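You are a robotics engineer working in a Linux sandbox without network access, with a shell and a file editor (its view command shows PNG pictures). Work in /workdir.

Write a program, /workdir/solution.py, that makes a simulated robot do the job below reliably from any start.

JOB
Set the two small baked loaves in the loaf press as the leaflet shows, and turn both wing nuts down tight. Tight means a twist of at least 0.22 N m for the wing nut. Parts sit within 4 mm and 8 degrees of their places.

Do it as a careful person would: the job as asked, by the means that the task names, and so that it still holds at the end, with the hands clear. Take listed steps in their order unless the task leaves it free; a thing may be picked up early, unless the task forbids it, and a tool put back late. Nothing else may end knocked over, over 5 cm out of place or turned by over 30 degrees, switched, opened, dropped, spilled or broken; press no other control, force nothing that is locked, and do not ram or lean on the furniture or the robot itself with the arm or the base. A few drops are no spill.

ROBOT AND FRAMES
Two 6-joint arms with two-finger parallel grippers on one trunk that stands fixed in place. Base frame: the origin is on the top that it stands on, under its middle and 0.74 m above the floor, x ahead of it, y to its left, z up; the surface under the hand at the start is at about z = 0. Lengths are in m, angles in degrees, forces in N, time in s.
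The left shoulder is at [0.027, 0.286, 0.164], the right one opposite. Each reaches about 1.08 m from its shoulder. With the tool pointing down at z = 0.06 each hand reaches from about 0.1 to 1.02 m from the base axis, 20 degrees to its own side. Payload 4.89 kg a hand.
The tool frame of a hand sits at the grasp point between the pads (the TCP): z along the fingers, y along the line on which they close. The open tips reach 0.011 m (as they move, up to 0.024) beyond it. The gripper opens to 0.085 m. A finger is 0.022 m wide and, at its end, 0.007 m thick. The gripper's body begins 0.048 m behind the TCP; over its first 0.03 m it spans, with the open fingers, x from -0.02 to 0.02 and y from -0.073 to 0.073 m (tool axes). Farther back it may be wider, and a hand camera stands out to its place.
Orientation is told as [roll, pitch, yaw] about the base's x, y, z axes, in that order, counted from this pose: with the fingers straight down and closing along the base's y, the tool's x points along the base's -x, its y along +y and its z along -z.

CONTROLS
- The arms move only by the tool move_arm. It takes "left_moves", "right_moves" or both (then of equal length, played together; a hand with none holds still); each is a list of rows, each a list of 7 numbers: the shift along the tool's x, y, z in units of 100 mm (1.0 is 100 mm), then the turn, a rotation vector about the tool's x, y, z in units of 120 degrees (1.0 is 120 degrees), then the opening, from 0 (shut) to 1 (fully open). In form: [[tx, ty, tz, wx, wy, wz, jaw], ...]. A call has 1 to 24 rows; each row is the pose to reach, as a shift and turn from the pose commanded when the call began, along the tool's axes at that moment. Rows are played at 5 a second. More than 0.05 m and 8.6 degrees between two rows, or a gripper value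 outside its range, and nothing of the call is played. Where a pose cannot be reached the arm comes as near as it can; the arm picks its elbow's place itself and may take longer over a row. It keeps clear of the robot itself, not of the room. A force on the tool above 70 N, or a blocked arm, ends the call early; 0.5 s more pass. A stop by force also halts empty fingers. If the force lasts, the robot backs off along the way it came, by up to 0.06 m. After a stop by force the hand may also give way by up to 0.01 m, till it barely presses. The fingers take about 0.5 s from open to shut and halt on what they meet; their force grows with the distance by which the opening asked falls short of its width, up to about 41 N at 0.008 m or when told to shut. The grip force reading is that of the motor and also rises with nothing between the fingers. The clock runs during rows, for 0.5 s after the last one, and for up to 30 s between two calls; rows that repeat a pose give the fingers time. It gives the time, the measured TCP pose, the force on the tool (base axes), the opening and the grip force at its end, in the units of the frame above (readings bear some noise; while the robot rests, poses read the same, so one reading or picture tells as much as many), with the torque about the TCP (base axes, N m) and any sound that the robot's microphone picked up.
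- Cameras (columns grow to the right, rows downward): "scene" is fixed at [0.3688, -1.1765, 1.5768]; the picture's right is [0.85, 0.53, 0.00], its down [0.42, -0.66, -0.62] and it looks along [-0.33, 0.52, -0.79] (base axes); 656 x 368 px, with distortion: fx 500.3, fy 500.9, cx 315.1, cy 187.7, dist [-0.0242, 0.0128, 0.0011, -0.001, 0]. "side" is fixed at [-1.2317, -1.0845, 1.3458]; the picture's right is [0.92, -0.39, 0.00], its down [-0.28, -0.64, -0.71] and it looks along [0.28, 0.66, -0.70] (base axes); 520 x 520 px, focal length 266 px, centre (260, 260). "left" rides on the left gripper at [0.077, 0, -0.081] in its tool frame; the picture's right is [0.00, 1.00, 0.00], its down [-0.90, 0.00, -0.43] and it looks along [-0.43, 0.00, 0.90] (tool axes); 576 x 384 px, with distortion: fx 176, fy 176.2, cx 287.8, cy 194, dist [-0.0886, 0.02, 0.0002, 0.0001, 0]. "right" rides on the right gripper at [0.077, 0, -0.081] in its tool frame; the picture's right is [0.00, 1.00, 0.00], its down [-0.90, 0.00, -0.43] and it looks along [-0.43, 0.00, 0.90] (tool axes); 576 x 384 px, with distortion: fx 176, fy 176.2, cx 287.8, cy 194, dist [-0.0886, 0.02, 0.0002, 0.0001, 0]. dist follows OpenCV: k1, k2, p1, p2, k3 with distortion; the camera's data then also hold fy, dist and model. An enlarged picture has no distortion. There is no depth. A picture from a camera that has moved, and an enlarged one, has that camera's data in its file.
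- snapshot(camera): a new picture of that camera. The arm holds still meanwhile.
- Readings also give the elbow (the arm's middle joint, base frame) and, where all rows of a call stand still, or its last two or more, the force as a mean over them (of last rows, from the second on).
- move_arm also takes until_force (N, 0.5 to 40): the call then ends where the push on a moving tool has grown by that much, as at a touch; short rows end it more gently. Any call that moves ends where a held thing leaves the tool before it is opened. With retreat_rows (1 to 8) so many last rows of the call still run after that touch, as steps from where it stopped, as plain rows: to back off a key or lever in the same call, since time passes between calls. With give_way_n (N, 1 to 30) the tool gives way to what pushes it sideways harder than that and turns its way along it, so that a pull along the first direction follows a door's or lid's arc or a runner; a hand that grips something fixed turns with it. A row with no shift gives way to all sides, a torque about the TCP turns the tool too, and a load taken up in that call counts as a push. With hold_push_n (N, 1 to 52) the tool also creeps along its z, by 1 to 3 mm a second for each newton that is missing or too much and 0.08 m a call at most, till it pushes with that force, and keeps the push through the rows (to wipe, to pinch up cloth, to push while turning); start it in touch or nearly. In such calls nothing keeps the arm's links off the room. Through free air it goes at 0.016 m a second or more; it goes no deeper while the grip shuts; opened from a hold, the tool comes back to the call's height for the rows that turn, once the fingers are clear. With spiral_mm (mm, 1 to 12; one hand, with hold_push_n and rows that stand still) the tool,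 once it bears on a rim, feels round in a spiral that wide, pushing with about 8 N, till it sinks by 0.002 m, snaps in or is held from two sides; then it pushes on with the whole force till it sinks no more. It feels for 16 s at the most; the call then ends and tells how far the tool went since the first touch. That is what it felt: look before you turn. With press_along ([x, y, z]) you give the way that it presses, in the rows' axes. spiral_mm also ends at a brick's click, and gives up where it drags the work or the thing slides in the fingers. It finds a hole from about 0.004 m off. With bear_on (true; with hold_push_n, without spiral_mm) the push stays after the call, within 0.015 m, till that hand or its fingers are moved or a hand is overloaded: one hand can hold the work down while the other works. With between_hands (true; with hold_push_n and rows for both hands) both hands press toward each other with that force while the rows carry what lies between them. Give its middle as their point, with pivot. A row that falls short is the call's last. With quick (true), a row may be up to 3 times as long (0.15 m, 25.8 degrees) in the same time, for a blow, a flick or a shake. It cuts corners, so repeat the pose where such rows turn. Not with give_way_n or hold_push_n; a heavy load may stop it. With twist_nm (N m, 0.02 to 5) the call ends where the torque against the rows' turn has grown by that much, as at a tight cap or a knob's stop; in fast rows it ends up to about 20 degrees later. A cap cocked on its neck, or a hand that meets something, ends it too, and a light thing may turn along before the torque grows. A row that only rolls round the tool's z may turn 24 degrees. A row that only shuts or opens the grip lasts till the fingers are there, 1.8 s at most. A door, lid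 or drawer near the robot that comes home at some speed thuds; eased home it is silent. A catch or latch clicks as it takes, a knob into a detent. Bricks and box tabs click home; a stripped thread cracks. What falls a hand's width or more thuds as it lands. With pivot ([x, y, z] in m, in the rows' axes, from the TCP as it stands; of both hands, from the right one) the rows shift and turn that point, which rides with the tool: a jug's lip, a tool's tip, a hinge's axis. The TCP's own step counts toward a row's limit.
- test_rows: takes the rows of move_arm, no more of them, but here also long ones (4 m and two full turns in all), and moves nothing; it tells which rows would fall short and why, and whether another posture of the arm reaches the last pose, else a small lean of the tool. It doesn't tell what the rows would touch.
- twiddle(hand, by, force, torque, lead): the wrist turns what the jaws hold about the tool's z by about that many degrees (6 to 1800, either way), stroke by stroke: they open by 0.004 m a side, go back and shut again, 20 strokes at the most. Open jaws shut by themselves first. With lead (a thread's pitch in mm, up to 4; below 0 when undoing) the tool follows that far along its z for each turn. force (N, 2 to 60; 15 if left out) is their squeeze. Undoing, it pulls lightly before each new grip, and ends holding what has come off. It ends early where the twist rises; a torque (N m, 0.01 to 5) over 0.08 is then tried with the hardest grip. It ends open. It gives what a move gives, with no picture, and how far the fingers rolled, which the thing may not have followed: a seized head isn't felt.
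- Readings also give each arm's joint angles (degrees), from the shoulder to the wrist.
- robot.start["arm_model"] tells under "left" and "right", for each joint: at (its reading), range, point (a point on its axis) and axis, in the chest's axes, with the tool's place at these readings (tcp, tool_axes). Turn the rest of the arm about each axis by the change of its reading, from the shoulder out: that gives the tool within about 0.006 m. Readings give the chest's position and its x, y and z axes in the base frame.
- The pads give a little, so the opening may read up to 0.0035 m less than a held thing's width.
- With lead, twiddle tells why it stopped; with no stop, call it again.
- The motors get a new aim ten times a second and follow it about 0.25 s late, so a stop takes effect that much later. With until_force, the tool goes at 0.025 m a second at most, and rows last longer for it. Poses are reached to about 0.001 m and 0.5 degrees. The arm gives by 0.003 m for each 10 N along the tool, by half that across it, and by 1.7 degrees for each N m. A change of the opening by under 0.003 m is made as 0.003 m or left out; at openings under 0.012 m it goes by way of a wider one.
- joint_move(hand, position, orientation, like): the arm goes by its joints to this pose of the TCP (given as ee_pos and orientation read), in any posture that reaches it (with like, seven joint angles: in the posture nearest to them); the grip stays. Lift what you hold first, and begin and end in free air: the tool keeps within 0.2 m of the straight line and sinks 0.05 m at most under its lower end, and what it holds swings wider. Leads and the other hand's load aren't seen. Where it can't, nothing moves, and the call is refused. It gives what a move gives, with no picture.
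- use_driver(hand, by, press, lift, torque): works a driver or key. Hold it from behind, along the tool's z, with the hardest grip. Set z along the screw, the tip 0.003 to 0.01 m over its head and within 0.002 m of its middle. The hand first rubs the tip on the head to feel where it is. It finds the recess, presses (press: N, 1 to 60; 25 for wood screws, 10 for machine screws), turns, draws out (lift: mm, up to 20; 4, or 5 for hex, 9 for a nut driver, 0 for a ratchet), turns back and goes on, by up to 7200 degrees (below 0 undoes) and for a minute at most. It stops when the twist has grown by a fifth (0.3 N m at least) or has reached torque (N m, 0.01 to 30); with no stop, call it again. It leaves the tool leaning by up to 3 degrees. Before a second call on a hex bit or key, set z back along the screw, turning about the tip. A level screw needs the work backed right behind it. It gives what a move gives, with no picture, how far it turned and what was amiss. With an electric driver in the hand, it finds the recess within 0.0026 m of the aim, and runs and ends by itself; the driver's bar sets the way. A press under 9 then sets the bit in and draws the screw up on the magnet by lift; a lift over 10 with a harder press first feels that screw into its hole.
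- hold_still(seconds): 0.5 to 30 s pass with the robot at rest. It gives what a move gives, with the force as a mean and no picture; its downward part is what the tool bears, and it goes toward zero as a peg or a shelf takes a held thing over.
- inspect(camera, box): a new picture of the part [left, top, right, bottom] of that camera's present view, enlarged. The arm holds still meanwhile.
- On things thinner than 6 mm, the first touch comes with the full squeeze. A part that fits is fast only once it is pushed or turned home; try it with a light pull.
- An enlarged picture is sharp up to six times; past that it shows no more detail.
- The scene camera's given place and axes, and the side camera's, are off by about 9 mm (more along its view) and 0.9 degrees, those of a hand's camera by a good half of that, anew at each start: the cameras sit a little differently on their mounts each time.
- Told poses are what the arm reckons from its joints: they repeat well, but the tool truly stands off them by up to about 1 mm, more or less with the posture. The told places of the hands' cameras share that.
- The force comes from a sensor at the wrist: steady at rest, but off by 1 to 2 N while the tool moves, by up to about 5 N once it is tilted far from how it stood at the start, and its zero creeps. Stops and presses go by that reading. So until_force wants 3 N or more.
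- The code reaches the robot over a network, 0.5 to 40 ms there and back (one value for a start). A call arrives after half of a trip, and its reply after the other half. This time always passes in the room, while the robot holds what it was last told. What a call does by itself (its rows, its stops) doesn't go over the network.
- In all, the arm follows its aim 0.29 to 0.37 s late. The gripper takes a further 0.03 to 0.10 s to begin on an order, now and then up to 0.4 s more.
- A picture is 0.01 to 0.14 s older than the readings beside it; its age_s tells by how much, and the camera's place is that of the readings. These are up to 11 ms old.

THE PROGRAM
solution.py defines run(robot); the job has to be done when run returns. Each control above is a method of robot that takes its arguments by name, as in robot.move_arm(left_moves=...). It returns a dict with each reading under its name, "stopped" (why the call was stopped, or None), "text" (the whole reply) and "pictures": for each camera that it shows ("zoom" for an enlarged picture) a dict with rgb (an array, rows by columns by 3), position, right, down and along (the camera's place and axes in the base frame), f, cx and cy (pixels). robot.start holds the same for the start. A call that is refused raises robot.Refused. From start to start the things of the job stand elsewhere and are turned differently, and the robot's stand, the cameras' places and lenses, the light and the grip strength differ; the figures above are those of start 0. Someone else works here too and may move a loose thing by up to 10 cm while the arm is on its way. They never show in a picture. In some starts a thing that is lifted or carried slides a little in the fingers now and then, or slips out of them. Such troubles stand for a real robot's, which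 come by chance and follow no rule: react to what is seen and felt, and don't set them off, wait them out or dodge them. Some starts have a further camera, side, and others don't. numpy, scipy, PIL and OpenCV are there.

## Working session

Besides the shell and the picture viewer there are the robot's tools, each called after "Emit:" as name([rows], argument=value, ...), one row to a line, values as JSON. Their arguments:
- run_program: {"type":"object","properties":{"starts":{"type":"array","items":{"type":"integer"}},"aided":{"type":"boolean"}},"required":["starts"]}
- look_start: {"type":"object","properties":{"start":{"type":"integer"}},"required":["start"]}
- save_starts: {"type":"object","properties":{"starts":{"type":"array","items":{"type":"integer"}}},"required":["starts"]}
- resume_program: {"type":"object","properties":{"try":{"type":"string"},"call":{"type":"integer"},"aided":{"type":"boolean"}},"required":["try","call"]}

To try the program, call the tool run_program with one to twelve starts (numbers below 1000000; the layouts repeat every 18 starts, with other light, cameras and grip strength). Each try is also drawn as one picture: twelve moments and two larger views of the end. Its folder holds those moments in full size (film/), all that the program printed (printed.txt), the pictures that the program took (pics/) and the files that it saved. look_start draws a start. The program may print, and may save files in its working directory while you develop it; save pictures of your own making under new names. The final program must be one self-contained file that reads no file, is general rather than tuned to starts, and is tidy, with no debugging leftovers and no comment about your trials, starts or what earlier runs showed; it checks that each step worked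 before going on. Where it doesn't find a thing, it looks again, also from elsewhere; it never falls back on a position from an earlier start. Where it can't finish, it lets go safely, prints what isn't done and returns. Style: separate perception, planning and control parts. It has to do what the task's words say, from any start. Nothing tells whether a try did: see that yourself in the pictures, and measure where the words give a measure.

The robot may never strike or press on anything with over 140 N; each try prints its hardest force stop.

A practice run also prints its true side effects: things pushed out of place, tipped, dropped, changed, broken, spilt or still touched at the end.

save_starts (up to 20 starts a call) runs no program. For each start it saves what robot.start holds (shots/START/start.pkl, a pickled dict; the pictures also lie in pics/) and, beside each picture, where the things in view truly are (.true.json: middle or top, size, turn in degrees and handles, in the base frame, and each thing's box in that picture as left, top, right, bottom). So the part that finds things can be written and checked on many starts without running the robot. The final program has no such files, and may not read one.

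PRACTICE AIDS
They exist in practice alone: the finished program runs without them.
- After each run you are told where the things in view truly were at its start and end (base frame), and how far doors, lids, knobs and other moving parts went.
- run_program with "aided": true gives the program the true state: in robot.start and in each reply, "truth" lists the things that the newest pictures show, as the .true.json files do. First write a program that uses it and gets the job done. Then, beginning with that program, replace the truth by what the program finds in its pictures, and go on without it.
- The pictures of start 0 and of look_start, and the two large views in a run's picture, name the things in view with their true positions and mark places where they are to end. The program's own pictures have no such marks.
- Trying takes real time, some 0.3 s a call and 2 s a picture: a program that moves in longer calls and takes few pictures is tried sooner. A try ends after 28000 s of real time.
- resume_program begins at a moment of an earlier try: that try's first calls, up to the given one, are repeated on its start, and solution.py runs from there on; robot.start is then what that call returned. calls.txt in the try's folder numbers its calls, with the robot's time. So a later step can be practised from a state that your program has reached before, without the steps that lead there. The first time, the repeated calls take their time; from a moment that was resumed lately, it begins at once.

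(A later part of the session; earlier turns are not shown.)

```bash
cd /workdir && cat src/s_arms.py && cat dev/trace.py && cat dev/probes.py
```

```text
# ======================================================================================
# Control: moving the arms and taking pictures
# ======================================================================================

class Setback(Exception):
    """Something has not worked out, and may be tried again."""


class Unfinished(Exception):
    """A step of the job cannot be done."""


class Arms:
    """Both arms. Keeps the latest readings, and the poses and openings that were commanded."""
    ROWS_PER_CALL, RESUMPTIONS = 24, 6

    def __init__(self, robot):
        self.robot, self.reading = robot, robot.start
        self.aim = {hand: self.pose(hand) for hand in HANDS}
        self.opening = {hand: min(self.gap(hand), FULL_OPENING) for hand in HANDS}

    def pose(self, hand):
        rotation = Rotation.from_euler("xyz", self.reading[f"{hand}_orientation"], degrees=True).as_matrix()
        return pose(rotation, self.reading[f"{hand}_ee_pos"]) @ DOWN

    def gap(self, hand):
        return self.reading[f"{hand}_finger_gap"]

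    def squeeze(self, hand):
        return self.reading[f"{hand}_grip_force"]

    def force(self, hand):
        return np.array(self.reading[f"{hand}_contact_force"])

    def torque(self, hand):
        return np.array(self.reading[f"{hand}_ft_torque"])

    def play(self, hand, path, **options):
        """Plays a list of tool poses. Returns why it was stopped, or None.

        The robot may take a light grip for a lost one; the move then goes on.
        """
        resumptions = 0
        while path:
            calls = -(-len(path) // self.ROWS_PER_CALL)
            rows = path[:len(path) // calls]
            stopped, done = self._call(hand, rows, options), len(rows)
            if stopped:
                resumptions += 1
                if "left the tool" not in stopped or self.opening[hand] == 0 or resumptions > self.RESUMPTIONS:
                    return stopped
                aim = self.aim[hand]
                done = np.argmin([distance(T, aim) / ROW_STEP + turn_between(T, aim) / ROW_TURN for T in rows])
            path = path[done:]
        return None

    def can_play(self, hand, path):
        """Whether the robot itself expects to reach each of a few poses, one after the other."""
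        try:
            reply = self.robot.test_rows(**self._rows(hand, path))
        except self.robot.Refused:
            return True
        return "every row is in reach" in reply["text"]

    def _call(self, hand, path, options):
        try:
            self.reading = self.robot.move_arm(**self._rows(hand, path), **options)
        except self.robot.Refused as refusal:
            raise Setback(f"the robot refused a move: {refusal}") from refusal
        stopped, now = self.reading["stopped"], self.pose(hand)
        slack = 1 if "out of reach" in self.reading["text"] else 4
        if stopped and "on the row's line" in stopped:
            self.aim[hand] = nearest_on_path([self.aim[hand]] + path, now)
        elif stopped or "hold_push_n" in options:
            self.aim[hand] = now
        elif distance(now, path[-1]) > 3 * MM * slack or turn_between(now, path[-1]) > 1.5 * slack:
            self.aim[hand] = now
            raise Setback(f"the {hand} hand fell short of its aim")
        else:
            self.aim[hand] = path[-1]
        return stopped

    def _rows(self, hand, path):
        """The rows for a list of tool poses. Their turns count on past a half turn, as the wrist does."""
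        rows, turned = [], np.zeros(3)
        for T in path:
            step = inverse(self.aim[hand]) @ T
            vector = np.degrees(rotation_vector(step))
            same_turns = [vector + laps * 360 * unit(vector) for laps in (0, -1, 1)]
            turned = min(same_turns, key=lambda same: np.linalg.norm(same - turned))
            rows.append(np.r_[step[:3, 3] / 0.1, turned / 120, self.opening[hand] / FULL_OPENING].tolist())
        return {f"{hand}_moves": rows}

    def go(self, hand, target, step=0.03, **options):
        """Moves the tool straight to a pose."""
        return self.play(hand, straight(self.aim[hand], target, step), **options)

    def set_jaws(self, hand, opening):
        self.opening[hand] = float(np.clip(opening, 0, FULL_OPENING))
        return self.play(hand, [self.aim[hand]])

    def rest(self, seconds=0.5):
        self.reading = self.robot.hold_still(seconds=seconds)

    def settle(self, hand):
        """Lets a free hand come to rest, and corrects the record of its commanded pose."""
        self.rest()
        self.aim[hand] = blend(self.aim[hand], self.pose(hand), [0.4])[0]


class HandCamera:
    """The camera on one hand, with the mount that places it on the tool."""
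    SHARP_ZOOM = 6

    def __init__(self, arms, hand):
        self.arms, self.hand = arms, hand
        picture = arms.robot.start["pictures"][hand]
        self.size = np.array(picture["rgb"].shape[1::-1])
        fx, fy = picture["f"], picture.get("fy", picture["f"])
        self.lens = np.array([[fx, 0, picture["cx"]], [0, fy, picture["cy"]], [0, 0, 1]])
        self.distortion = np.array(picture.get("dist", np.zeros(5)), float)
        self.mount = inverse(arms.pose(hand)) @ pose(self._told_axes(picture), picture["position"])
        self.told_mount, self.green = self.mount, np.array(PLAIN_GREEN)

    @staticmethod
    def _told_axes(picture):
        return Rotation.from_matrix(np.array([picture["right"], picture["down"], picture["along"]]).T).as_matrix()

    def enlarge(self, middle, zoom):
        """A view of the part of the picture round a pixel."""
        half = self.size / 2 / np.clip(zoom, 1, self.SHARP_ZOOM)
        middle = np.clip(middle, half, self.size - half)
        box = np.round(np.r_[middle - half, middle + half]).astype(int).tolist()
        picture = self.arms.robot.inspect(camera=self.hand, box=box)["pictures"]["zoom"]
        tool = pose(self._told_axes(picture) @ self.told_mount[:3, :3].T, self.arms.pose(self.hand)[:3, 3])
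        return View(picture["rgb"], picture["f"], (picture["cx"] - 0.5, picture["cy"] - 0.5), tool, self.mount)

    def _pixel_box(self, points, border):
        local = transform(inverse(self.arms.pose(self.hand) @ self.mount), points)
        local[:, 2] = np.maximum(local[:, 2], 0.02)
        local[:, :2] = np.clip(local[:, :2], -2 * local[:, 2:], 2 * local[:, 2:])
        pixels = cv2.projectPoints(local, np.zeros(3), np.zeros(3), self.lens, self.distortion)[0][:, 0]
        return np.clip(pixels.min(0) - border, 0, self.size), np.clip(pixels.max(0) + border, 0, self.size)

    def look_at(self, points, tiles=1):
        """The most enlarged view that shows all the points, stitched from tiles x tiles pictures."""
        low, high = self._pixel_box(points, border=5)
        span = np.maximum(high - low, 1) / tiles
        zoom = (self.size / (span + 6 * (tiles > 1))).min()
        views = [self.enlarge(low + span * (np.array(place) + 0.5), zoom) for place in np.ndindex(tiles, tiles)]
        view = views[0] if tiles == 1 else stitched(views)
        view.green = self.green
        view.add_screen(hand_shape(round(self.arms.gap(self.hand), 3)), view.tool)
        return view
import time,sys,pickle,traceback
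_R=[None]; _LOG=open('notes.txt','w')
def note(*a,loud=False):
    t=_R[0].last.get('t',0) if _R[0] else 0
    line=f"{t:5.0f} #{_R[0].n} "+' '.join(str(x) for x in a); _LOG.write(line+'\n'); _LOG.flush()
np.set_printoptions(precision=1,suppress=True,linewidth=200)
NAMES={'base':'base','bar':'bar','mould':'mould','plate':'plate','loaf':'baked loaf','spacer':'spacer','washer':'washer','wing nut':'nut'}
def true_err(kind,T):
    tr=[t for t in _R[0].truth if NAMES[kind.name] in t['name'] and 'leaflet' not in t['name']]
    if not tr: return '-'
    m=transform(T,kind.middle); c=min(tr,key=lambda t:np.linalg.norm(m-t['centre']))
    tilt=angle(T[:3,2],EZ); tilt=min(tilt,180-tilt) if kind.flips else tilt
    return f"err{(m-c['centre'])*1e3} yaw{(heading(T[:3,0])-c['yaw']+90)%180-90 if kind.turns==2 else 0:.1f} tilt{tilt:.1f}/{c['tilt']}"
def wrap(cls,name,before=None,after=None):
    f=getattr(cls,name)
    def g(self,*a,**k):
        if before: before(self,*a,**k)
        r=f(self,*a,**k)
        if after: after(self,r,*a,**k)
        return r
    setattr(cls,name,g)
_FITS=open('fits.pkl','wb')
def _fitted(s,r,thing,views,guess,reach,hold):
    who=sys._getframe(2).f_code.co_name; v=views[0]
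    pickle.dump(dict(n=_R[0].n-1,who=who,kind=thing.kind.name,guess=guess,pose=r.pose,score=r.score,seen=r.seen,reach=reach,hold=hold,cam=v.camera,tool=v.tool,f=v.f,centre=v.centre,green=v.green,nviews=len(views),things=[(t.kind.name,t.pose,t is thing) for t in s.known()],leaflet=s.leaflet,board=s.board),_FITS); _FITS.flush()
    if not(who=='_measure_hold' and reach>3*MM) and who!='<genexpr>': note('  fit',who,thing.kind.name,f'{r.score:.2f} seen{r.seen:.2f} d',difference(r.pose,guess)*np.r_[[1e3]*3,[57.3]*3],true_err(thing.kind,r.pose))
wrap(Scene,'fitted',after=_fitted)
wrap(Handler,'pick',before=lambda s,t:note('PICK DRAG',t.hand,t.thing.middle*1e3,round(heading(t.trail[0][:3,0])),'->',t.trail[-1][:3,3]*1e3,round(heading(t.trail[-1][:3,0])),f'cost {t.cost:.1f} tilt {angle(t.pick.tool[:3,2],-EZ):.0f}') if isinstance(t,Drag) else note('PICK',t.thing.kind.name,t.hand,t.thing.middle*1e3,f'cost {t.grip.cost:.1f}+{t.pick.cost:.1f}+{t.place.cost:.1f} tilt {angle(t.pick.tool[:3,2],-EZ):.0f}/{angle(t.place.tool[:3,2],-EZ):.0f}','STAGE'*(t.seat.host is None)),
     after=lambda s,r,t:note('  held gap',round(s.arms.gap(s.hand)*1e3,1),'N',s.arms.squeeze(s.hand),'F',s.arms.force(s.hand)))
wrap(Handler,'_measure_hold',before=lambda s,v:setattr(s,'_b',s.mover.load.in_hand),after=lambda s,r,v:note('  in hand d',difference(s.mover.load.in_hand,s._b)*np.r_[[1e3]*3,[57.3]*3]))
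wrap(Handler,'unload',before=lambda s:note('UNLOAD'))
_tl=top_likeness
def top_likeness(*a):
    r=_tl(*a); note(f'  likeness {r:.2f}'); return r
wrap(Mover,'feel',before=lambda s,h,*a:setattr(s,'_f',s.arms.force(h)),after=lambda s,r,h,T,*a:note('  feel',r,'left',(s.arms.pose(h)-T)[:3,3]*1e3,'dF',s.arms.force(h)-s._f))
wrap(Mover,'rehearses',after=lambda s,r,t:r or note('  rehearsal fails',t.thing.kind.name,t.hand,round(t.cost,1)))
wrap(Arms,'can_play',after=lambda s,r,h,p:r or note('  cannot play',_R[0].text[:150]))
wrap(Surveyor,'search',before=lambda s,t:note('SEARCH',t.kind.name,None if t.pose is None else t.middle*1e3),after=lambda s,r,t:note('  found',t.middle*1e3,true_err(t.kind,t.pose)))
wrap(Surveyor,'_examine',before=lambda s,t:note('  EXAMINE',t.middle*1e3,true_err(t.kind,t.pose)))
wrap(Scene,'lose',before=lambda s,t:sys._getframe(2).f_code.co_name=='_find_lost' and note('  GONE',t.kind.name,t.middle*1e3))
wrap(Surveyor,'refresh',before=lambda s:note('REFRESH'),after=lambda s,r:note('  lost',[t.kind.name for t in s.scene.things if t.lost]))
wrap(Surveyor,'survey',after=lambda s,r:note('SURVEYED',[t.kind.name for t in s.scene.things if t.lost],[(s.cameras[h].mount-s.cameras[h].told_mount)[:3,3]*1e3 for h in HANDS]))
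wrap(Screwing,'_look',after=lambda s,r:note('  nut height',round(s.height*1e3,1),'yaw',round(s.yaw),true_err(NUT,s.nut.pose)))
wrap(Screwing,'_turn',after=lambda s,r,g,a,b,step,**k:step<20 and note('  turn',round(a),round(b),k or '',(r or '')[-30:],'tw',s.arms.torque(s.handler.hand)[2],'F',s.arms.force(s.handler.hand),'h',round(s.height*1e3,1),'gap',round(s.arms.gap(s.handler.hand)*1e3,1)))
_print=print
def print(*a):
    _print(*a)
    if a and not str(a[0]).startswith(' '): note('>>>',*a)
    if sys.exc_info()[0] and sys.exc_info()[0] not in (Setback,Unfinished): traceback.print_exc(file=_LOG); _print(traceback.format_exc(limit=-1,chain=False)[-300:])
_run=run
def run(robot):
    t0=time.time(); _R[0]=robot=Recorder(robot)
    try: _run(robot)
    except Exception: traceback.print_exc(file=_LOG); _print(traceback.format_exc(limit=-1,chain=False)[-300:])
    note('END real',round(time.time()-t0))
"""probes.py RUNS: how many probes each insertion took"""
import sys,re,collections
C=collections.defaultdict(collections.Counter); H=collections.defaultdict(list)
for d in sys.argv[1:]:
    kind=None; n=0; held=False; last=None
    for l in open(d+'/notes.txt'):
        m=re.search(r'PICK (base|mould|loaf|plate|spacer|bar|washer|wing nut)',l)
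        if m: kind=None if 'STAGE' in l else m.group(1); n=0; held=False
        if 'held gap' in l: held=True
        if held and kind and ' feel ' in l: n+=1; last=float(re.search(r'left \[([^\]]*)\]',l).group(1).split()[2])
        if kind and 'finds_seated' in l and n: C[kind][n]+=1; H[kind].append(last); kind=None
        if kind and 'does not go' in l: C[kind]['fail']+=1; n=0
import numpy as np
for k in C: print(k,sorted(C[k].items(),key=lambda kv:(isinstance(kv[0],str),kv[0])),'last z pct',np.percentile(H[k],[0,10,50,90,100]).round(1))
```

```bash
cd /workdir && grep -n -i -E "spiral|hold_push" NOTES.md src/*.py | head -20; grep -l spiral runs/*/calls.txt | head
```

```text
src/s_arms.py:76:        elif stopped or "hold_push_n" in options:
src/w_screwing.py:98:            options = {"hold_push_n": 5} if stroke < pressed else {"twist_nm": self.SEATED}
```

```bash
cd /workdir && grep -E "PICK|feel|measure_base|measure_host|>>>|finds_seated" runs/036_start157/notes.txt | cut -c1-170 | head -120
```

```text
  108 #84 PICK wing nut left [350.8 216.9  21.1] cost 3.0+0.1+2.0 tilt 12/52 STAGE
  118 #90   feel False left [-0.1 -0.1  0.4] dF [ 0.  -0.1  0.3]
  140 #107   feel True left [ 0.5 -0.1  2.1] dF [ 0.1 -0.7  0.9]
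  143 #111 PICK base left [182.2  25.2  76.7] cost 0.0+0.2+0.2 tilt 5/0 STAGE
  159 #118   feel False left [-0.5  0.3 -0.5] dF [0.  0.2 0.1]
  174 #134   feel True left [ 0.4 -0.2  3.5] dF [-0.1 -0.7  0.8]
  185 #146   fit measure_base base 0.47 seen0.80 d [-0.1 -1.1  0.  -0.1 -0.   0.1] err[-0.4 -2.4 -0. ] yaw0.0 tilt0.1/0
  185 #147   fit measure_host base 0.47 seen0.58 d [ 0.2 -0.3  0.  -0.  -0.  -0.1] err[-0.2 -2.6  0. ] yaw-0.1 tilt0.1/0
  185 #147 PICK mould left [371.4 290.9  38.8] cost 0.0+0.0+0.1 tilt 0/0 
  195 #153   feel False left [0.5 0.1 0.1] dF [ 0.  -0.3 -0.3]
  207 #167   fit measure_base base 0.72 seen0.32 d [-0.2  1.9  0.  -0.  -0.   0.1] err[-0.5 -0.8 -0. ] yaw0.0 tilt0.0/0
  215 #174   feel True left [ 0.4 -0.2  6.2] dF [0.2 0.6 1.3]
  218 #177 >>> Setback: a mould is not seen in its place.
  344 #266   fit measure_base base 0.45 seen0.50 d [-0.  -0.   0.  -0.1 -0.   0. ] err[-0.2 -2.7 -0. ] yaw-0.1 tilt0.1/0
  344 #267   fit measure_host base 0.43 seen0.30 d [ 0.1  0.1  0.  -0.   0.  -0. ] err[-0.2 -2.5  0. ] yaw-0.1 tilt0.1/0
  344 #267 PICK mould left [251.4  79.2  60. ] cost 0.0+0.1+0.1 tilt 3/0 
  351 #273   feel False left [ 0.5  0.  -0.4] dF [ 0.  -0.2  0.4]
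  361 #287   fit measure_base base 0.73 seen0.32 d [-0.3  2.   0.  -0.  -0.   0.2] err[-0.5 -0.6 -0. ] yaw0.0 tilt0.0/0
  367 #293   feel True left [ 0.  -0.7  8.4] dF [ 0.3 -0.3  1.3]
  370 #295   feel True left [ 0.  -0.5  3.3] dF [-0.9  0.5  1.8]
  374 #299   fit finds_seated mould 0.67 seen0.92 d [-0.2  1.4  1.4 -0.  -0.   0.1] err[-0.3 -0.2  0.8] yaw-0.0 tilt0.1/0
  378 #307   fit measure_base base 0.53 seen0.37 d [-0.4  0.1  0.  -0.  -0.   0.1] err[-0.6 -2.5 -0. ] yaw-0.0 tilt0.0/0
  378 #308   fit measure_host base 0.53 seen0.33 d [ 0.2 -0.   0.  -0.  -0.  -0.1] err[-0.4 -2.5 -0. ] yaw-0.1 tilt0.1/0
  378 #308 PICK mould left [479.5 398.6  37.5] cost 0.0+0.2+0.2 tilt 18/0 
  388 #314   feel False left [ 0.4  0.1 -0.2] dF [-0.1  0.4 -0.1]
  402 #329   fit measure_base base 0.53 seen0.11 d [ 0.   1.4  0.  -0.  -0.   0.1] err[-0.4 -1.2 -0. ] yaw-0.0 tilt0.0/0
  409 #336   feel True left [-0.1  0.2  5.8] dF [-0.1  0.6  1.8]
  413 #339 >>> Setback: a mould is not seen in its place.
  586 #449   fit measure_base base 0.60 seen0.18 d [ 0.1  1.8  0.  -0.  -0.   0.1] err[-0.3  0.2 -0. ] yaw-0.0 tilt0.0/0
  586 #450   fit measure_host base 0.65 seen0.14 d [ 0.2  0.1  0.  -0.  -0.  -0.1] err[-0.2  0.3 -0. ] yaw-0.1 tilt0.0/0
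  586 #450 PICK mould left [252.8 -26.4  59.8] cost 0.0+0.2+0.2 tilt 4/0 
  593 #456   feel False left [-0.2 -0.4 -0.5] dF [-0.1 -0.1 -0.3]
  604 #470   fit measure_base base 0.56 seen0.14 d [-0.6  2.2  0.  -0.  -0.   0. ] err[-0.8  2.5 -0. ] yaw-0.0 tilt0.0/0
  610 #476   feel True left [ 0.2 -0.2  7.9] dF [ 0.4 -0.5  0. ]
  612 #478   feel True left [0.1 0.1 4.6] dF [-0.4 -0.2  2. ]
  615 #480   feel True left [-0.5  0.6  6.1] dF [-0.7 -1.5 -0.3]
  617 #482   feel True left [ 0.3 -0.3  4.4] dF [-0.6 -0.3  2.7]
  620 #484   feel True left [-0.3  0.   4.3] dF [-0.5  0.2  1.4]
  625 #489   feel True left [-0.2  0.4  4.4] dF [0.1 0.  1.9]
  628 #491   feel True left [0.4 0.  4.2] dF [-0.2  0.   1.2]
  630 #493   feel True left [-0.3  0.4  4.2] dF [-0.5 -0.8  1.8]
  632 #495   feel True left [0.5 0.  4.3] dF [-1.6  0.5  2. ]
  635 #497   feel True left [-0.3  0.2  4.3] dF [-0.1  0.2  0.7]
  638 #499   feel True left [0.5 0.3 4.3] dF [-0.8 -0.7  0.3]
  640 #501   feel True left [-0.4  0.2  4.4] dF [-0.1 -0.2  1.6]
  642 #503   feel True left [0.4 0.4 5.7] dF [-0.9 -0.4  0.8]
  644 #505   feel True left [-0.1  0.   8.3] dF [-0.3  0.5  1.4]
  646 #507   feel True left [-0.4  0.6  9.6] dF [0.5 0.2 0.6]
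  649 #509   feel True left [-0.3 -0.2  8. ] dF [0.5 0.  2.4]
  651 #511   feel True left [0.3 0.  9.1] dF [0.  0.3 1.7]
  654 #513   feel True left [ 0.1 -0.1  9.2] dF [ 0.1 -0.5  1.9]
  656 #515   feel True left [-0.4  0.3  8.7] dF [-0.5  0.   0.7]
  659 #517   feel True left [-0.7  0.   7.7] dF [0.2 0.3 1.4]
  661 #519   feel True left [-0.2  0.2  9.1] dF [0.  0.1 0.9]
  663 #521   feel True left [-0.5  0.2  8.6] dF [ 0.  -0.5  1.7]
  666 #523   feel True left [-0.5  0.4  9.5] dF [0.2 0.4 0.7]
  668 #525   feel True left [ 0.  -0.3  7.7] dF [ 0.  -0.3  1. ]
  668 #525 >>> Setback: a mould does not go into its place.
  674 #535   fit measure_base base 0.65 seen0.11 d [-0.3  2.5  0.  -0.  -0.   0. ] err[-0.5  2.9 -0. ] yaw-0.0 tilt0.0/0
  680 #541   feel True left [-0.1 -0.2  4.5] dF [-0.5 -0.4  2. ]
  683 #543   feel True left [-0.2 -0.3  4.3] dF [-1.1 -0.4  1.8]
  685 #545   feel True left [-0.3  0.4  4.3] dF [-0.4 -3.1  1.5]
  688 #547   feel True left [ 0.5 -0.4  4.4] dF [-3.   0.4  2.1]
  690 #549   feel True left [-0.2 -0.2  4.2] dF [-0.2 -0.3  1.5]
  695 #554   feel True left [ 0.2 -0.5  4.3] dF [ 0.  -0.8  1.8]
  698 #556   feel True left [-0.  0.  4.] dF [-0.2 -0.5  1.6]
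  700 #558   feel True left [-0.1  0.4  4.1] dF [-0.1 -1.4 -1. ]
  703 #560   feel True left [ 0.5 -0.1  3.8] dF [-1.   0.4  2. ]
  705 #562   feel True left [-0.2 -0.1  3.9] dF [-0.4  0.   1.5]
  708 #564   feel True left [ 0.5 -0.5  4.1] dF [-1.2  0.9  0.6]
  710 #566   feel True left [-0.  0.  4.] dF [0.3 0.2 1.5]
  712 #568   feel True left [0.3 0.2 6. ] dF [-0.7 -0.6  0.7]
  715 #570   feel True left [-0.1  0.6  4.1] dF [ 0.  -1.1  0.1]
  718 #572   feel True left [ 0.4 -1.   5.8] dF [-0.2  1.5  1.3]
  720 #574   feel True left [0.1 1.  3.8] dF [-1.  -2.1 -0.3]
  723 #576   feel True left [ 0.2 -1.2  4. ] dF [-2.4  1.   2.5]
  725 #578   feel True left [-0.  -1.4  4. ] dF [0.8 1.7 1.8]
  728 #580   feel True left [0.4 1.2 3.6] dF [ 0.5 -0.9 -1. ]
  730 #582   feel True left [-0.3  1.1  3.7] dF [-0.6 -1.5  2.4]
  732 #584   feel True left [ 0.  -1.5  5.9] dF [-0.2  1.3  0.7]
  735 #586   feel True left [1.2 0.  4.2] dF [-0.1 -2.4  1.3]
  738 #588   feel True left [-0.9  0.   4.5] dF [1.4 0.3 0.1]
  740 #590   feel True left [0.7 1.7 3.7] dF [-2.1 -2.6  1.1]
  740 #590 >>> Setback: a mould does not go into its place.
  757 #603   feel True left [-0.   0.1  2.9] dF [0.4 0.4 1.4]
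  767 #614   fit measure_base base 0.54 seen0.61 d [ 1.2 -1.3  0.  -0.   0.   0. ] err[ 1.1 -1.  -0. ] yaw-0.0 tilt0.0/0
  767 #615   fit measure_host base 0.49 seen0.37 d [-0.2  0.1 -0.  -0.  -0.   0.1] err[ 0.9 -0.9 -0. ] yaw0.0 tilt0.0/0
  767 #615 PICK mould left [371.8 285.9  39. ] cost 0.0+0.2+0.4 tilt 15/15 
  776 #621   feel False left [0.5 0.2 0.1] dF [-0.1  0.3  0. ]
  789 #635   fit measure_base base 0.70 seen0.32 d [-0.1  0.2  0.   0.   0.  -0. ] err[ 0.8 -0.6 -0. ] yaw-0.0 tilt0.0/0
  795 #641   feel True left [ 0.1 -0.4  8. ] dF [-0.3  0.8  1.3]
  798 #643   feel True left [ 0.1 -0.5  7.6] dF [ 0.8 -0.7  2. ]
  800 #645   feel True left [ 0.  -0.6  8.1] dF [ 0.3  0.1 -0.5]
  802 #647   feel True left [ 0.1 -0.4  7.9] dF [0.  0.  1.6]
  805 #649   feel True left [ 0.2 -0.4  7.8] dF [ 0.2 -0.2  1.4]
  810 #654   feel True left [ 0.5 -0.5  8.3] dF [ 0.5 -0.4  2.2]
  812 #656   feel True left [-0.3 -0.3  8.1] dF [ 0.1 -0.3  2.1]
  815 #658   feel True left [-0.  -0.1  3.4] dF [-0.1  0.1  1.7]
  819 #662   fit finds_seated mould 0.69 seen1.00 d [-0.5  1.2  0.  -0.  -0.   0.3] err[ 0.4  1.3 -0.6] yaw0.3 tilt0.0/0
  819 #662 >>> The loaves are in the press, and both wing nuts are tight.
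```

```bash
cd /workdir && python3 dev/probes.py runs/03[345]_* ; python3 dev/probes.py runs/036_*; cat dev/forceridge.py; cat dev/upto4.py
```

```text
mould [(1, 35), (2, 26), (3, 2), (4, 2), (5, 1), (6, 2), (7, 2), ('fail', 4)] last z pct [0.5 0.8 1.4 2.1 3.1]
loaf [(1, 70)] last z pct [-0.9 -0.5  0.   0.5  1. ]
plate [(1, 65), (3, 1), (6, 3), (16, 1)] last z pct [-0.9 -0.4  0.1  0.6  0.7]
spacer [(1, 71)] last z pct [-0.9 -0.5 -0.1  0.3  0.6]
bar [(1, 33), (4, 1), (5, 1)] last z pct [0.3 0.8 1.4 2.4 3.4]
washer [(1, 65), (2, 1), (3, 3)] last z pct [-0.7 -0.3  0.2  0.6  0.9]
wing nut [(1, 64), (2, 4)] last z pct [-0.6  0.4  0.8  1.1  1.5]
mould [(1, 7), (2, 3), (8, 1), (19, 1), ('fail', 2)] last z pct [1.2 1.6 2.7 3.3 3.4]
_steps=Job._steps
Job._steps=lambda s:_steps(s)[:3]
_ins=Handler._insert; _fs=Handler.finds_seated; _n=[0,False]
def _insert(s,seat,release,probes):
    if seat.kind is MOULD and seat.host is not None and _n[0]==sum(m.placed for m in s.scene.of_kind(MOULD)):
        _n[0]+=1; _n[1]=True
        off=[(4,0),(0,4),(3,-3),(0,0),(-4,0),(0,-3)][int(s.arms.reading['t']*10)%6]; note('FORCE RIDGE',off)
        s.arms.go(s.hand,moved(release,seat.pose[:3,:3]@[off[0]*MM,off[1]*MM,9*MM]))
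        s.mover.feel(s.hand,moved(release,seat.pose[:3,:3]@[off[0]*MM,off[1]*MM,0]),4,2*MM)
        return True
    return _ins(s,seat,release,probes)
def _finds(s,seat,thing):
    if _n[1]: _n[1]=False; return False
    return _fs(s,seat,thing)
Handler._insert=_insert; Handler.finds_seated=_finds
_steps=Job._steps
Job._steps=lambda s:_steps(s)[:5]
```

```bash
cd /workdir && for d in runs/036_*; do echo $d; grep -E "PICK mould|measure_base|measure_host|>>>|finds_seated" $d/notes.txt | grep -v STAGE| cut -c1-150 | head -24; done
```

```text
runs/036_start126
  125 #96 >>> Setback: the grip is too weak to lift a base.
  219 #173   fit measure_base base 0.55 seen0.68 d [ 0.1 -0.3  0.  -0.  -0.  -0. ] err[ 0.3 -0.2 -0. ] yaw0.5 tilt0.0/0
  219 #174   fit measure_host base 0.56 seen0.54 d [-0.  -0.5  0.  -0.  -0.  -0. ] err[ 0.2 -0.7 -0. ] yaw0.5 tilt0.1/0
  219 #174 PICK mould left [400.6 277.6  38.5] cost 0.0+0.0+0.1 tilt 1/0 
  245 #194   fit measure_base base 0.74 seen0.32 d [-0.3  0.8  0.   0.  -0.   0. ] err[-0.1  0.1 -0. ] yaw0.5 tilt0.0/0
  256 #204 >>> Setback: a mould is not seen in its place.
  381 #293   fit measure_base base 0.67 seen0.41 d [-0.2  0.8  0.   0.  -0.  -0. ] err[ 0.1  0.  -0. ] yaw0.5 tilt0.0/0
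  381 #294   fit measure_host base 0.65 seen0.26 d [ 0.  -0.2  0.   0.  -0.  -0. ] err[ 0.1 -0.2 -0. ] yaw0.5 tilt0.0/0
  381 #294 PICK mould left [235.9  55.3  62. ] cost 0.0+0.1+0.1 tilt 2/0 
  399 #314   fit measure_base base 0.74 seen0.32 d [ 0.1  0.2  0.   0.  -0.   0. ] err[ 0.2  0.1 -0. ] yaw0.5 tilt0.0/0
  410 #324   fit finds_seated mould 0.64 seen1.00 d [-0.3 -0.3  0.2 -0.  -0.  -0.1] err[-0.3  0.4 -0.4] yaw-0.6 tilt0.0/0
  414 #332   fit measure_base base 0.55 seen0.34 d [-0.1 -0.6  0.  -0.   0.  -0.1] err[-0.1 -0.8 -0. ] yaw0.4 tilt0.0/0
  414 #333   fit measure_host base 0.55 seen0.30 d [-0.   0.1  0.  -0.   0.  -0. ] err[-0.1 -0.7 -0. ] yaw0.4 tilt0.0/0
  414 #333 PICK mould left [462.7 391.9  37. ] cost 0.0+0.1+0.2 tilt 15/0 
  447 #355   fit measure_base base 0.63 seen0.09 d [-0.1  0.5  0.   0.   0.   0. ] err[-0.2 -0.2 -0. ] yaw0.4 tilt0.0/0
  458 #365 >>> Setback: a mould is not seen in its place.
  530 #422   fit measure_base base 0.81 seen0.12 d [ 0.2  0.3  0.   0.   0.  -0. ] err[ 0.1 -0.4 -0. ] yaw0.4 tilt0.0/0
  530 #423   fit measure_host base 0.74 seen0.10 d [-0.   0.3  0.  -0.   0.   0. ] err[ 0.1 -0.1 -0. ] yaw0.4 tilt0.0/0
  530 #423 PICK mould left [248.1 -49.   61.7] cost 0.0+0.2+0.2 tilt 1/0 
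  553 #443   fit measure_base base 0.64 seen0.09 d [-0.3  0.2  0.   0.   0.   0. ] err[-0.3  0.1 -0. ] yaw0.4 tilt0.0/0
  563 #453   fit finds_seated mould 0.69 seen0.93 d [-0.2  0.8  0.5  0.  -0.   0.5] err[-0.2  0.9 -0.1] yaw-0.1 tilt0.0/0
  563 #453 >>> The loaves are in the press, and both wing nuts are tight.
runs/036_start141
  220 #171   fit measure_base base 0.58 seen0.69 d [-0.1 -0.4  0.  -0.  -0.   0. ] err[-1.  -1.5 -0. ] yaw-0.3 tilt0.0/0
  220 #172   fit measure_host base 0.63 seen0.54 d [ 0.  -0.1  0.  -0.  -0.  -0. ] err[-1.  -1.6 -0. ] yaw-0.3 tilt0.1/0
  220 #172 PICK mould left [436.7 280.1  39. ] cost 0.0+0.0+0.1 tilt 0/0 
  245 #193   fit measure_base base 0.73 seen0.26 d [ 0.2  1.2  0.   0.  -0.   0.2] err[-0.8 -0.5 -0. ] yaw-0.2 tilt0.0/0
  256 #203 >>> Setback: a mould is not seen in its place.
  310 #254   fit measure_base base 0.69 seen0.42 d [ 0.2  0.7  0.  -0.  -0.   0.1] err[-0.7 -0.9 -0. ] yaw-0.3 tilt0.0/0
  310 #255   fit measure_host base 0.70 seen0.26 d [ 0.  -0.2  0.  -0.  -0.  -0.1] err[-0.7 -1.1 -0. ] yaw-0.3 tilt0.0/0
  310 #255 PICK mould left [251.8  67.9  56.9] cost 0.0+0.1+0.1 tilt 1/0 
  328 #275   fit measure_base base 0.74 seen0.26 d [ 0.1  0.4  0.   0.  -0.   0.2] err[-0.7 -0.7 -0. ] yaw-0.1 tilt0.0/0
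  338 #285   fit finds_seated mould 0.72 seen0.93 d [ 0.2  0.4  0.7 -0.  -0.   0.1] err[-1.2  0.3  0.1] yaw-0.3 tilt0.0/0
  342 #293   fit measure_base base 0.64 seen0.37 d [ 0.1 -0.3  0.   0.  -0.  -0.1] err[-0.6 -1.4 -0. ] yaw-0.4 tilt0.0/0
  342 #294   fit measure_host base 0.66 seen0.33 d [ 0.1  0.   0.  -0.  -0.  -0. ] err[-0.6 -1.3 -0. ] yaw-0.4 tilt0.0/0
  342 #294 PICK mould left [403.9 399.3  36.1] cost 0.0+0.2+0.2 tilt 17/0 
  366 #315   fit measure_base base 0.59 seen0.11 d [-0.1  0.8  0.   0.  -0.   0.1] err[-0.7 -0.6 -0. ] yaw-0.3 tilt0.0/0
  377 #325 >>> Setback: a mould is not seen in its place.
  468 #382   fit measure_base base 0.82 seen0.14 d [-0.3  3.2  0.  -0.  -0.   0. ] err[-0.9  1.9 -0. ] yaw-0.4 tilt0.0/0
  468 #383   fit measure_host base 0.82 seen0.13 d [ 0. -0.  0. -0. -0. -0.] err[-0.8  1.9 -0. ] yaw-0.4 tilt0.0/0
  468 #383 PICK mould left [249.5 -35.2  60.1] cost 0.0+0.2+0.2 tilt 1/0 
  486 #403   fit measure_base base 0.66 seen0.11 d [0.1 1.  0.  0.  0.  0.1] err[-0.7  2.9 -0. ] yaw-0.3 tilt0.0/0
  543 #452   fit finds_seated mould 0.74 seen1.00 d [-1.  -1.7  0.9  0.  -0.  -0.1] err[-1.2  0.2  0.3] yaw-0.5 tilt0.0/0
  543 #452 >>> The loaves are in the press, and both wing nuts are tight.
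runs/036_start142
  145 #118   fit measure_base base 0.57 seen0.67 d [-0.1 -0.1  0.  -0.  -0.   0. ] err[-0.3 -0.7 -0. ] yaw0.4 tilt0.0/0
  145 #119   fit measure_host base 0.60 seen0.52 d [ 0.  -0.6  0.  -0.  -0.  -0. ] err[-0.3 -1.3  0. ] yaw0.4 tilt0.1/0
  145 #119 PICK mould left [361.9 359.8  38.8] cost 0.0+0.0+0.1 tilt 0/0 
  172 #141   fit measure_base base 0.78 seen0.33 d [ 0.1  0.8  0.   0.  -0.   0.2] err[-0.2 -0.5 -0. ] yaw0.5 tilt0.0/0
  183 #151 >>> Setback: a mould is not seen in its place.
  306 #240   fit measure_base base 0.58 seen0.33 d [ 0.1 -0.3  0.  -0.  -0.  -0. ] err[-0.3 -1.7 -0. ] yaw0.4 tilt0.0/0
  306 #241   fit measure_host base 0.60 seen0.29 d [ 0.  0.  0. -0. -0.  0.] err[-0.2 -1.7 -0. ] yaw0.4 tilt0.0/0
  306 #241 PICK mould left [488.4 347.7  38.4] cost 0.0+0.0+0.2 tilt 0/0 
  336 #263   fit measure_base base 0.57 seen0.09 d [-0.  -0.1  0.   0.  -0.  -0.1] err[-0.3 -1.8 -0. ] yaw0.2 tilt0.0/0
  349 #275   fit finds_seated mould 0.67 seen0.93 d [ 0.8  0.8  1.  -0.  -0.  -0.4] err[-0.3  0.6  0.4] yaw-0.0 tilt0.0/0
  353 #283   fit measure_base base 0.78 seen0.36 d [ 0.1  1.1  0.   0.  -0.   0.1] err[-0.2 -0.6 -0. ] yaw0.5 tilt0.0/0
  353 #284   fit measure_host base 0.76 seen0.23 d [-0.  -0.3  0.   0.  -0.   0. ] err[-0.2 -0.9 -0. ] yaw0.5 tilt0.0/0
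  353 #284 PICK mould left [279.5  97.   60. ] cost 0.0+0.1+0.1 tilt 4/0 
  371 #304   fit measure_base base 0.75 seen0.30 d [ 0.1  0.5  0.   0.  -0.   0. ] err[-0.1 -0.4 -0. ] yaw0.5 tilt0.0/0
  383 #314 >>> Setback: a mould is not seen in its place.
  453 #365   fit measure_base base 0.80 seen0.36 d [ 0.3  0.6  0.   0.  -0.  -0. ] err[ 0.1 -0.2 -0. ] yaw0.5 tilt0.0/0
  453 #366   fit measure_host base 0.74 seen0.12 d [-0.  -0.   0.   0.  -0.  -0.1] err[ 0.1 -0.2 -0. ] yaw0.4 tilt0.0/0
  453 #366 PICK mould left [277.3  98.   57.5] cost 0.0+0.2+0.2 tilt 15/15 
  470 #386   fit measure_base base 0.80 seen0.32 d [-0.3 -0.2  0.   0.  -0.   0. ] err[-0.2 -0.4 -0. ] yaw0.4 tilt0.0/0
  481 #396   fit finds_seated mould 0.67 seen1.00 d [ 0.2  0.   0.7 -0.   0.  -0.1] err[-0.8  0.3  0.1] yaw0.3 tilt0.0/0
  481 #396 >>> The loaves are in the press, and both wing nuts are tight.
runs/036_start157
  185 #146   fit measure_base base 0.47 seen0.80 d [-0.1 -1.1  0.  -0.1 -0.   0.1] err[-0.4 -2.4 -0. ] yaw0.0 tilt0.1/0
  185 #147   fit measure_host base 0.47 seen0.58 d [ 0.2 -0.3  0.  -0.  -0.  -0.1] err[-0.2 -2.6  0. ] yaw-0.1 tilt0.1/0
  185 #147 PICK mould left [371.4 290.9  38.8] cost 0.0+0.0+0.1 tilt 0/0 
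  207 #167   fit measure_base base 0.72 seen0.32 d [-0.2  1.9  0.  -0.  -0.   0.1] err[-0.5 -0.8 -0. ] yaw0.0 tilt0.0/0
  218 #177 >>> Setback: a mould is not seen in its place.
  344 #266   fit measure_base base 0.45 seen0.50 d [-0.  -0.   0.  -0.1 -0.   0. ] err[-0.2 -2.7 -0. ] yaw-0.1 tilt0.1/0
  344 #267   fit measure_host base 0.43 seen0.30 d [ 0.1  0.1  0.  -0.   0.  -0. ] err[-0.2 -2.5  0. ] yaw-0.1 tilt0.1/0
  344 #267 PICK mould left [251.4  79.2  60. ] cost 0.0+0.1+0.1 tilt 3/0 
  361 #287   fit measure_base base 0.73 seen0.32 d [-0.3  2.   0.  -0.  -0.   0.2] err[-0.5 -0.6 -0. ] yaw0.0 tilt0.0/0
  374 #299   fit finds_seated mould 0.67 seen0.92 d [-0.2  1.4  1.4 -0.  -0.   0.1] err[-0.3 -0.2  0.8] yaw-0.0 tilt0.1/0
  378 #307   fit measure_base base 0.53 seen0.37 d [-0.4  0.1  0.  -0.  -0.   0.1] err[-0.6 -2.5 -0. ] yaw-0.0 tilt0.0/0
  378 #308   fit measure_host base 0.53 seen0.33 d [ 0.2 -0.   0.  -0.  -0.  -0.1] err[-0.4 -2.5 -0. ] yaw-0.1 tilt0.1/0
  378 #308 PICK mould left [479.5 398.6  37.5] cost 0.0+0.2+0.2 tilt 18/0 
  402 #329   fit measure_base base 0.53 seen0.11 d [ 0.   1.4  0.  -0.  -0.   0.1] err[-0.4 -1.2 -0. ] yaw-0.0 tilt0.0/0
  413 #339 >>> Setback: a mould is not seen in its place.
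  586 #449   fit measure_base base 0.60 seen0.18 d [ 0.1  1.8  0.  -0.  -0.   0.1] err[-0.3  0.2 -0. ] yaw-0.0 tilt0.0/0
  586 #450   fit measure_host base 0.65 seen0.14 d [ 0.2  0.1  0.  -0.  -0.  -0.1] err[-0.2  0.3 -0. ] yaw-0.1 tilt0.0/0
  586 #450 PICK mould left [252.8 -26.4  59.8] cost 0.0+0.2+0.2 tilt 4/0 
  604 #470   fit measure_base base 0.56 seen0.14 d [-0.6  2.2  0.  -0.  -0.   0. ] err[-0.8  2.5 -0. ] yaw-0.0 tilt0.0/0
  668 #525 >>> Setback: a mould does not go into its place.
  674 #535   fit measure_base base 0.65 seen0.11 d [-0.3  2.5  0.  -0.  -0.   0. ] err[-0.5  2.9 -0. ] yaw-0.0 tilt0.0/0
  740 #590 >>> Setback: a mould does not go into its place.
  767 #614   fit measure_base base 0.54 seen0.61 d [ 1.2 -1.3  0.  -0.   0.   0. ] err[ 1.1 -1.  -0. ] yaw-0.0 tilt0.0/0
  767 #615   fit measure_host base 0.49 seen0.37 d [-0.2  0.1 -0.  -0.  -0.   0.1] err[ 0.9 -0.9 -0. ] yaw0.0 tilt0.0/0
runs/036_start158
  151 #118   fit measure_base base 0.46 seen0.73 d [-0.  -1.7  0.  -0.1 -0.   0.1] err[-0.8 -1.4 -0. ] yaw-0.3 tilt0.1/0
  151 #119   fit measure_host base 0.53 seen0.61 d [-0.  -0.3  0.  -0.  -0.  -0. ] err[-0.8 -1.7  0. ] yaw-0.3 tilt0.1/0
  151 #119 PICK mould left [414.4 313.6  38.6] cost 0.0+0.0+0.2 tilt 1/0 
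  177 #140   fit measure_base base 0.70 seen0.32 d [ 0.   1.5  0.   0.  -0.  -0. ] err[-0.8 -0.3 -0. ] yaw-0.3 tilt0.0/0
  187 #150 >>> Setback: a mould is not seen in its place.
  270 #208   fit measure_base base 0.54 seen0.33 d [-0.1  0.5  0.  -0.  -0.   0. ] err[-0.9 -1.3 -0. ] yaw-0.3 tilt0.0/0
  270 #209   fit measure_host base 0.53 seen0.30 d [ 0.1  0.1  0.  -0.  -0.  -0.1] err[-0.8 -1.2 -0. ] yaw-0.3 tilt0.0/0
  270 #209 PICK mould left [316.7 274.6  38.3] cost 0.0+0.0+0.3 tilt 0/0 
  295 #230   fit measure_base base 0.58 seen0.08 d [-0.1  0.6  0.  -0.  -0.   0.1] err[-0.9 -0.7 -0. ] yaw-0.2 tilt0.0/0
  308 #242   fit finds_seated mould 0.69 seen0.93 d [-0.1  1.9  1.   0.  -0.  -0. ] err[-0.6  0.9  0.5] yaw-0.3 tilt0.0/0
  320 #253   fit measure_base base 0.76 seen0.12 d [ 0.1  1.7  0.  -0.  -0.   0.1] err[-0.7  0.5 -0. ] yaw-0.2 tilt0.0/0
  320 #254   fit measure_host base 0.85 seen0.06 d [ 0.   0.1  0.  -0.  -0.   0. ] err[-0.7  0.5 -0. ] yaw-0.2 tilt0.0/0
  320 #254 PICK mould right [199.5 -59.3  60.7] cost 0.0+0.1+0.1 tilt 0/0 
  338 #274   fit measure_base base 0.84 seen0.07 d [-0.2  0.2  0.  -0.  -0.   0. ] err[-0.9  0.7 -0. ] yaw-0.2 tilt0.0/0
  348 #284 >>> Setback: a mould is not seen in its place.
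  425 #336   fit measure_base base 0.83 seen0.11 d [-0.1  0.3  0.  -0.  -0.   0. ] err[-0.8  0.8 -0. ] yaw-0.2 tilt0.0/0
  425 #337   fit measure_host base 0.80 seen0.06 d [ 0.  0.  0. -0. -0.  0.] err[-0.8  0.9 -0. ] yaw-0.2 tilt0.0/0
  425 #337 PICK mould right [200.2 -56.6  60.9] cost 0.0+0.1+0.1 tilt 0/0 
  442 #357   fit measure_base base 0.82 seen0.07 d [ 0.1 -0.   0.  -0.   0.  -0.1] err[-0.6  0.8 -0. ] yaw-0.3 tilt0.0/0
  452 #367   fit finds_seated mould 0.57 seen0.92 d [ 0.6 -0.1 -0.2 -0.   0.   0.1] err[-0.5  0.5 -0.8] yaw0.8 tilt0.0/0
  452 #367 >>> The loaves are in the press, and both wing nuts are tight.
runs/036_start159
  119 #92 >>> Setback: a wing nut is not where it was.
  299 #223   fit measure_base base 0.56 seen0.74 d [-0.  -0.6  0.  -0.1 -0.   0. ] err[ 0.1 -0.4 -0. ] yaw-0.3 tilt0.1/0
  299 #224   fit measure_host base 0.58 seen0.59 d [ 0.  -0.6  0.  -0.   0.  -0. ] err[ 0.2 -0.9  0. ] yaw-0.3 tilt0.1/0
  299 #224 PICK mould left [436.1 280.2  38.5] cost 0.0+0.0+0.1 tilt 0/0 
  324 #245   fit measure_base base 0.78 seen0.30 d [ 0.   1.1  0.   0.  -0.   0.1] err[ 0.2  0.  -0. ] yaw-0.2 tilt0.0/0
  334 #255 >>> Setback: a mould is not seen in its place.
  459 #344   fit measure_base base 0.69 seen0.46 d [-0.1  0.9  0.  -0.  -0.   0. ] err[ 0.1 -0.1 -0. ] yaw-0.3 tilt0.0/0
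  459 #345   fit measure_host base 0.62 seen0.30 d [ 0.  -0.3  0.  -0.   0.  -0. ] err[ 0.1 -0.4 -0. ] yaw-0.3 tilt0.0/0
  459 #345 PICK mould left [253.9  56.4  61.8] cost 0.0+0.1+0.1 tilt 1/0 
  476 #365   fit measure_base base 0.77 seen0.30 d [ 0.1  0.5  0.   0.  -0.   0. ] err[ 0.2  0.  -0. ] yaw-0.3 tilt0.0/0
  487 #375   fit finds_seated mould 0.66 seen0.93 d [ 0.3  1.5  0.6  0.  -0.  -0.1] err[-0.3  1.1 -0. ] yaw-0.4 tilt0.0/0
  490 #383   fit measure_base base 0.59 seen0.37 d [ 0.1 -0.1  0.   0.  -0.  -0. ] err[ 0.1 -0.6 -0. ] yaw-0.3 tilt0.0/0
  490 #384   fit measure_host base 0.60 seen0.33 d [ 0.  0.  0.  0. -0.  0.] err[ 0.2 -0.5 -0. ] yaw-0.3 tilt0.0/0
  490 #384 PICK mould left [403.  399.3  35.1] cost 0.0+0.2+0.2 tilt 18/0 
  515 #405   fit measure_base base 0.71 seen0.09 d [ 0.   3.2  0.   0.  -0.  -0.1] err[ 0.2  2.7 -0. ] yaw-0.4 tilt0.0/0
  526 #415 >>> Setback: a mould is not seen in its place.
  605 #472   fit measure_base base 0.72 seen0.17 d [-0.1  1.   0.   0.  -0.  -0. ] err[ 0.1  0.5 -0. ] yaw-0.3 tilt0.0/0
  605 #473   fit measure_host base 0.75 seen0.12 d [-0.   1.8  0.  -0.  -0.   0. ] err[ 0.   2.3 -0. ] yaw-0.3 tilt0.0/0
  605 #473 PICK mould left [248.3 -50.2  59.7] cost 0.0+0.2+0.2 tilt 4/0 
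  623 #493   fit measure_base base 0.63 seen0.12 d [ 0.4  1.5  0.   0.  -0.   0. ] err[ 0.4  3.8 -0. ] yaw-0.3 tilt0.0/0
  633 #503   fit finds_seated mould 0.65 seen1.00 d [ 0.1 -0.7  0.5 -0.  -0.  -0.2] err[-0.2  0.6 -0.1] yaw-0.6 tilt0.0/0
  633 #503 >>> The loaves are in the press, and both wing nuts are tight.
```

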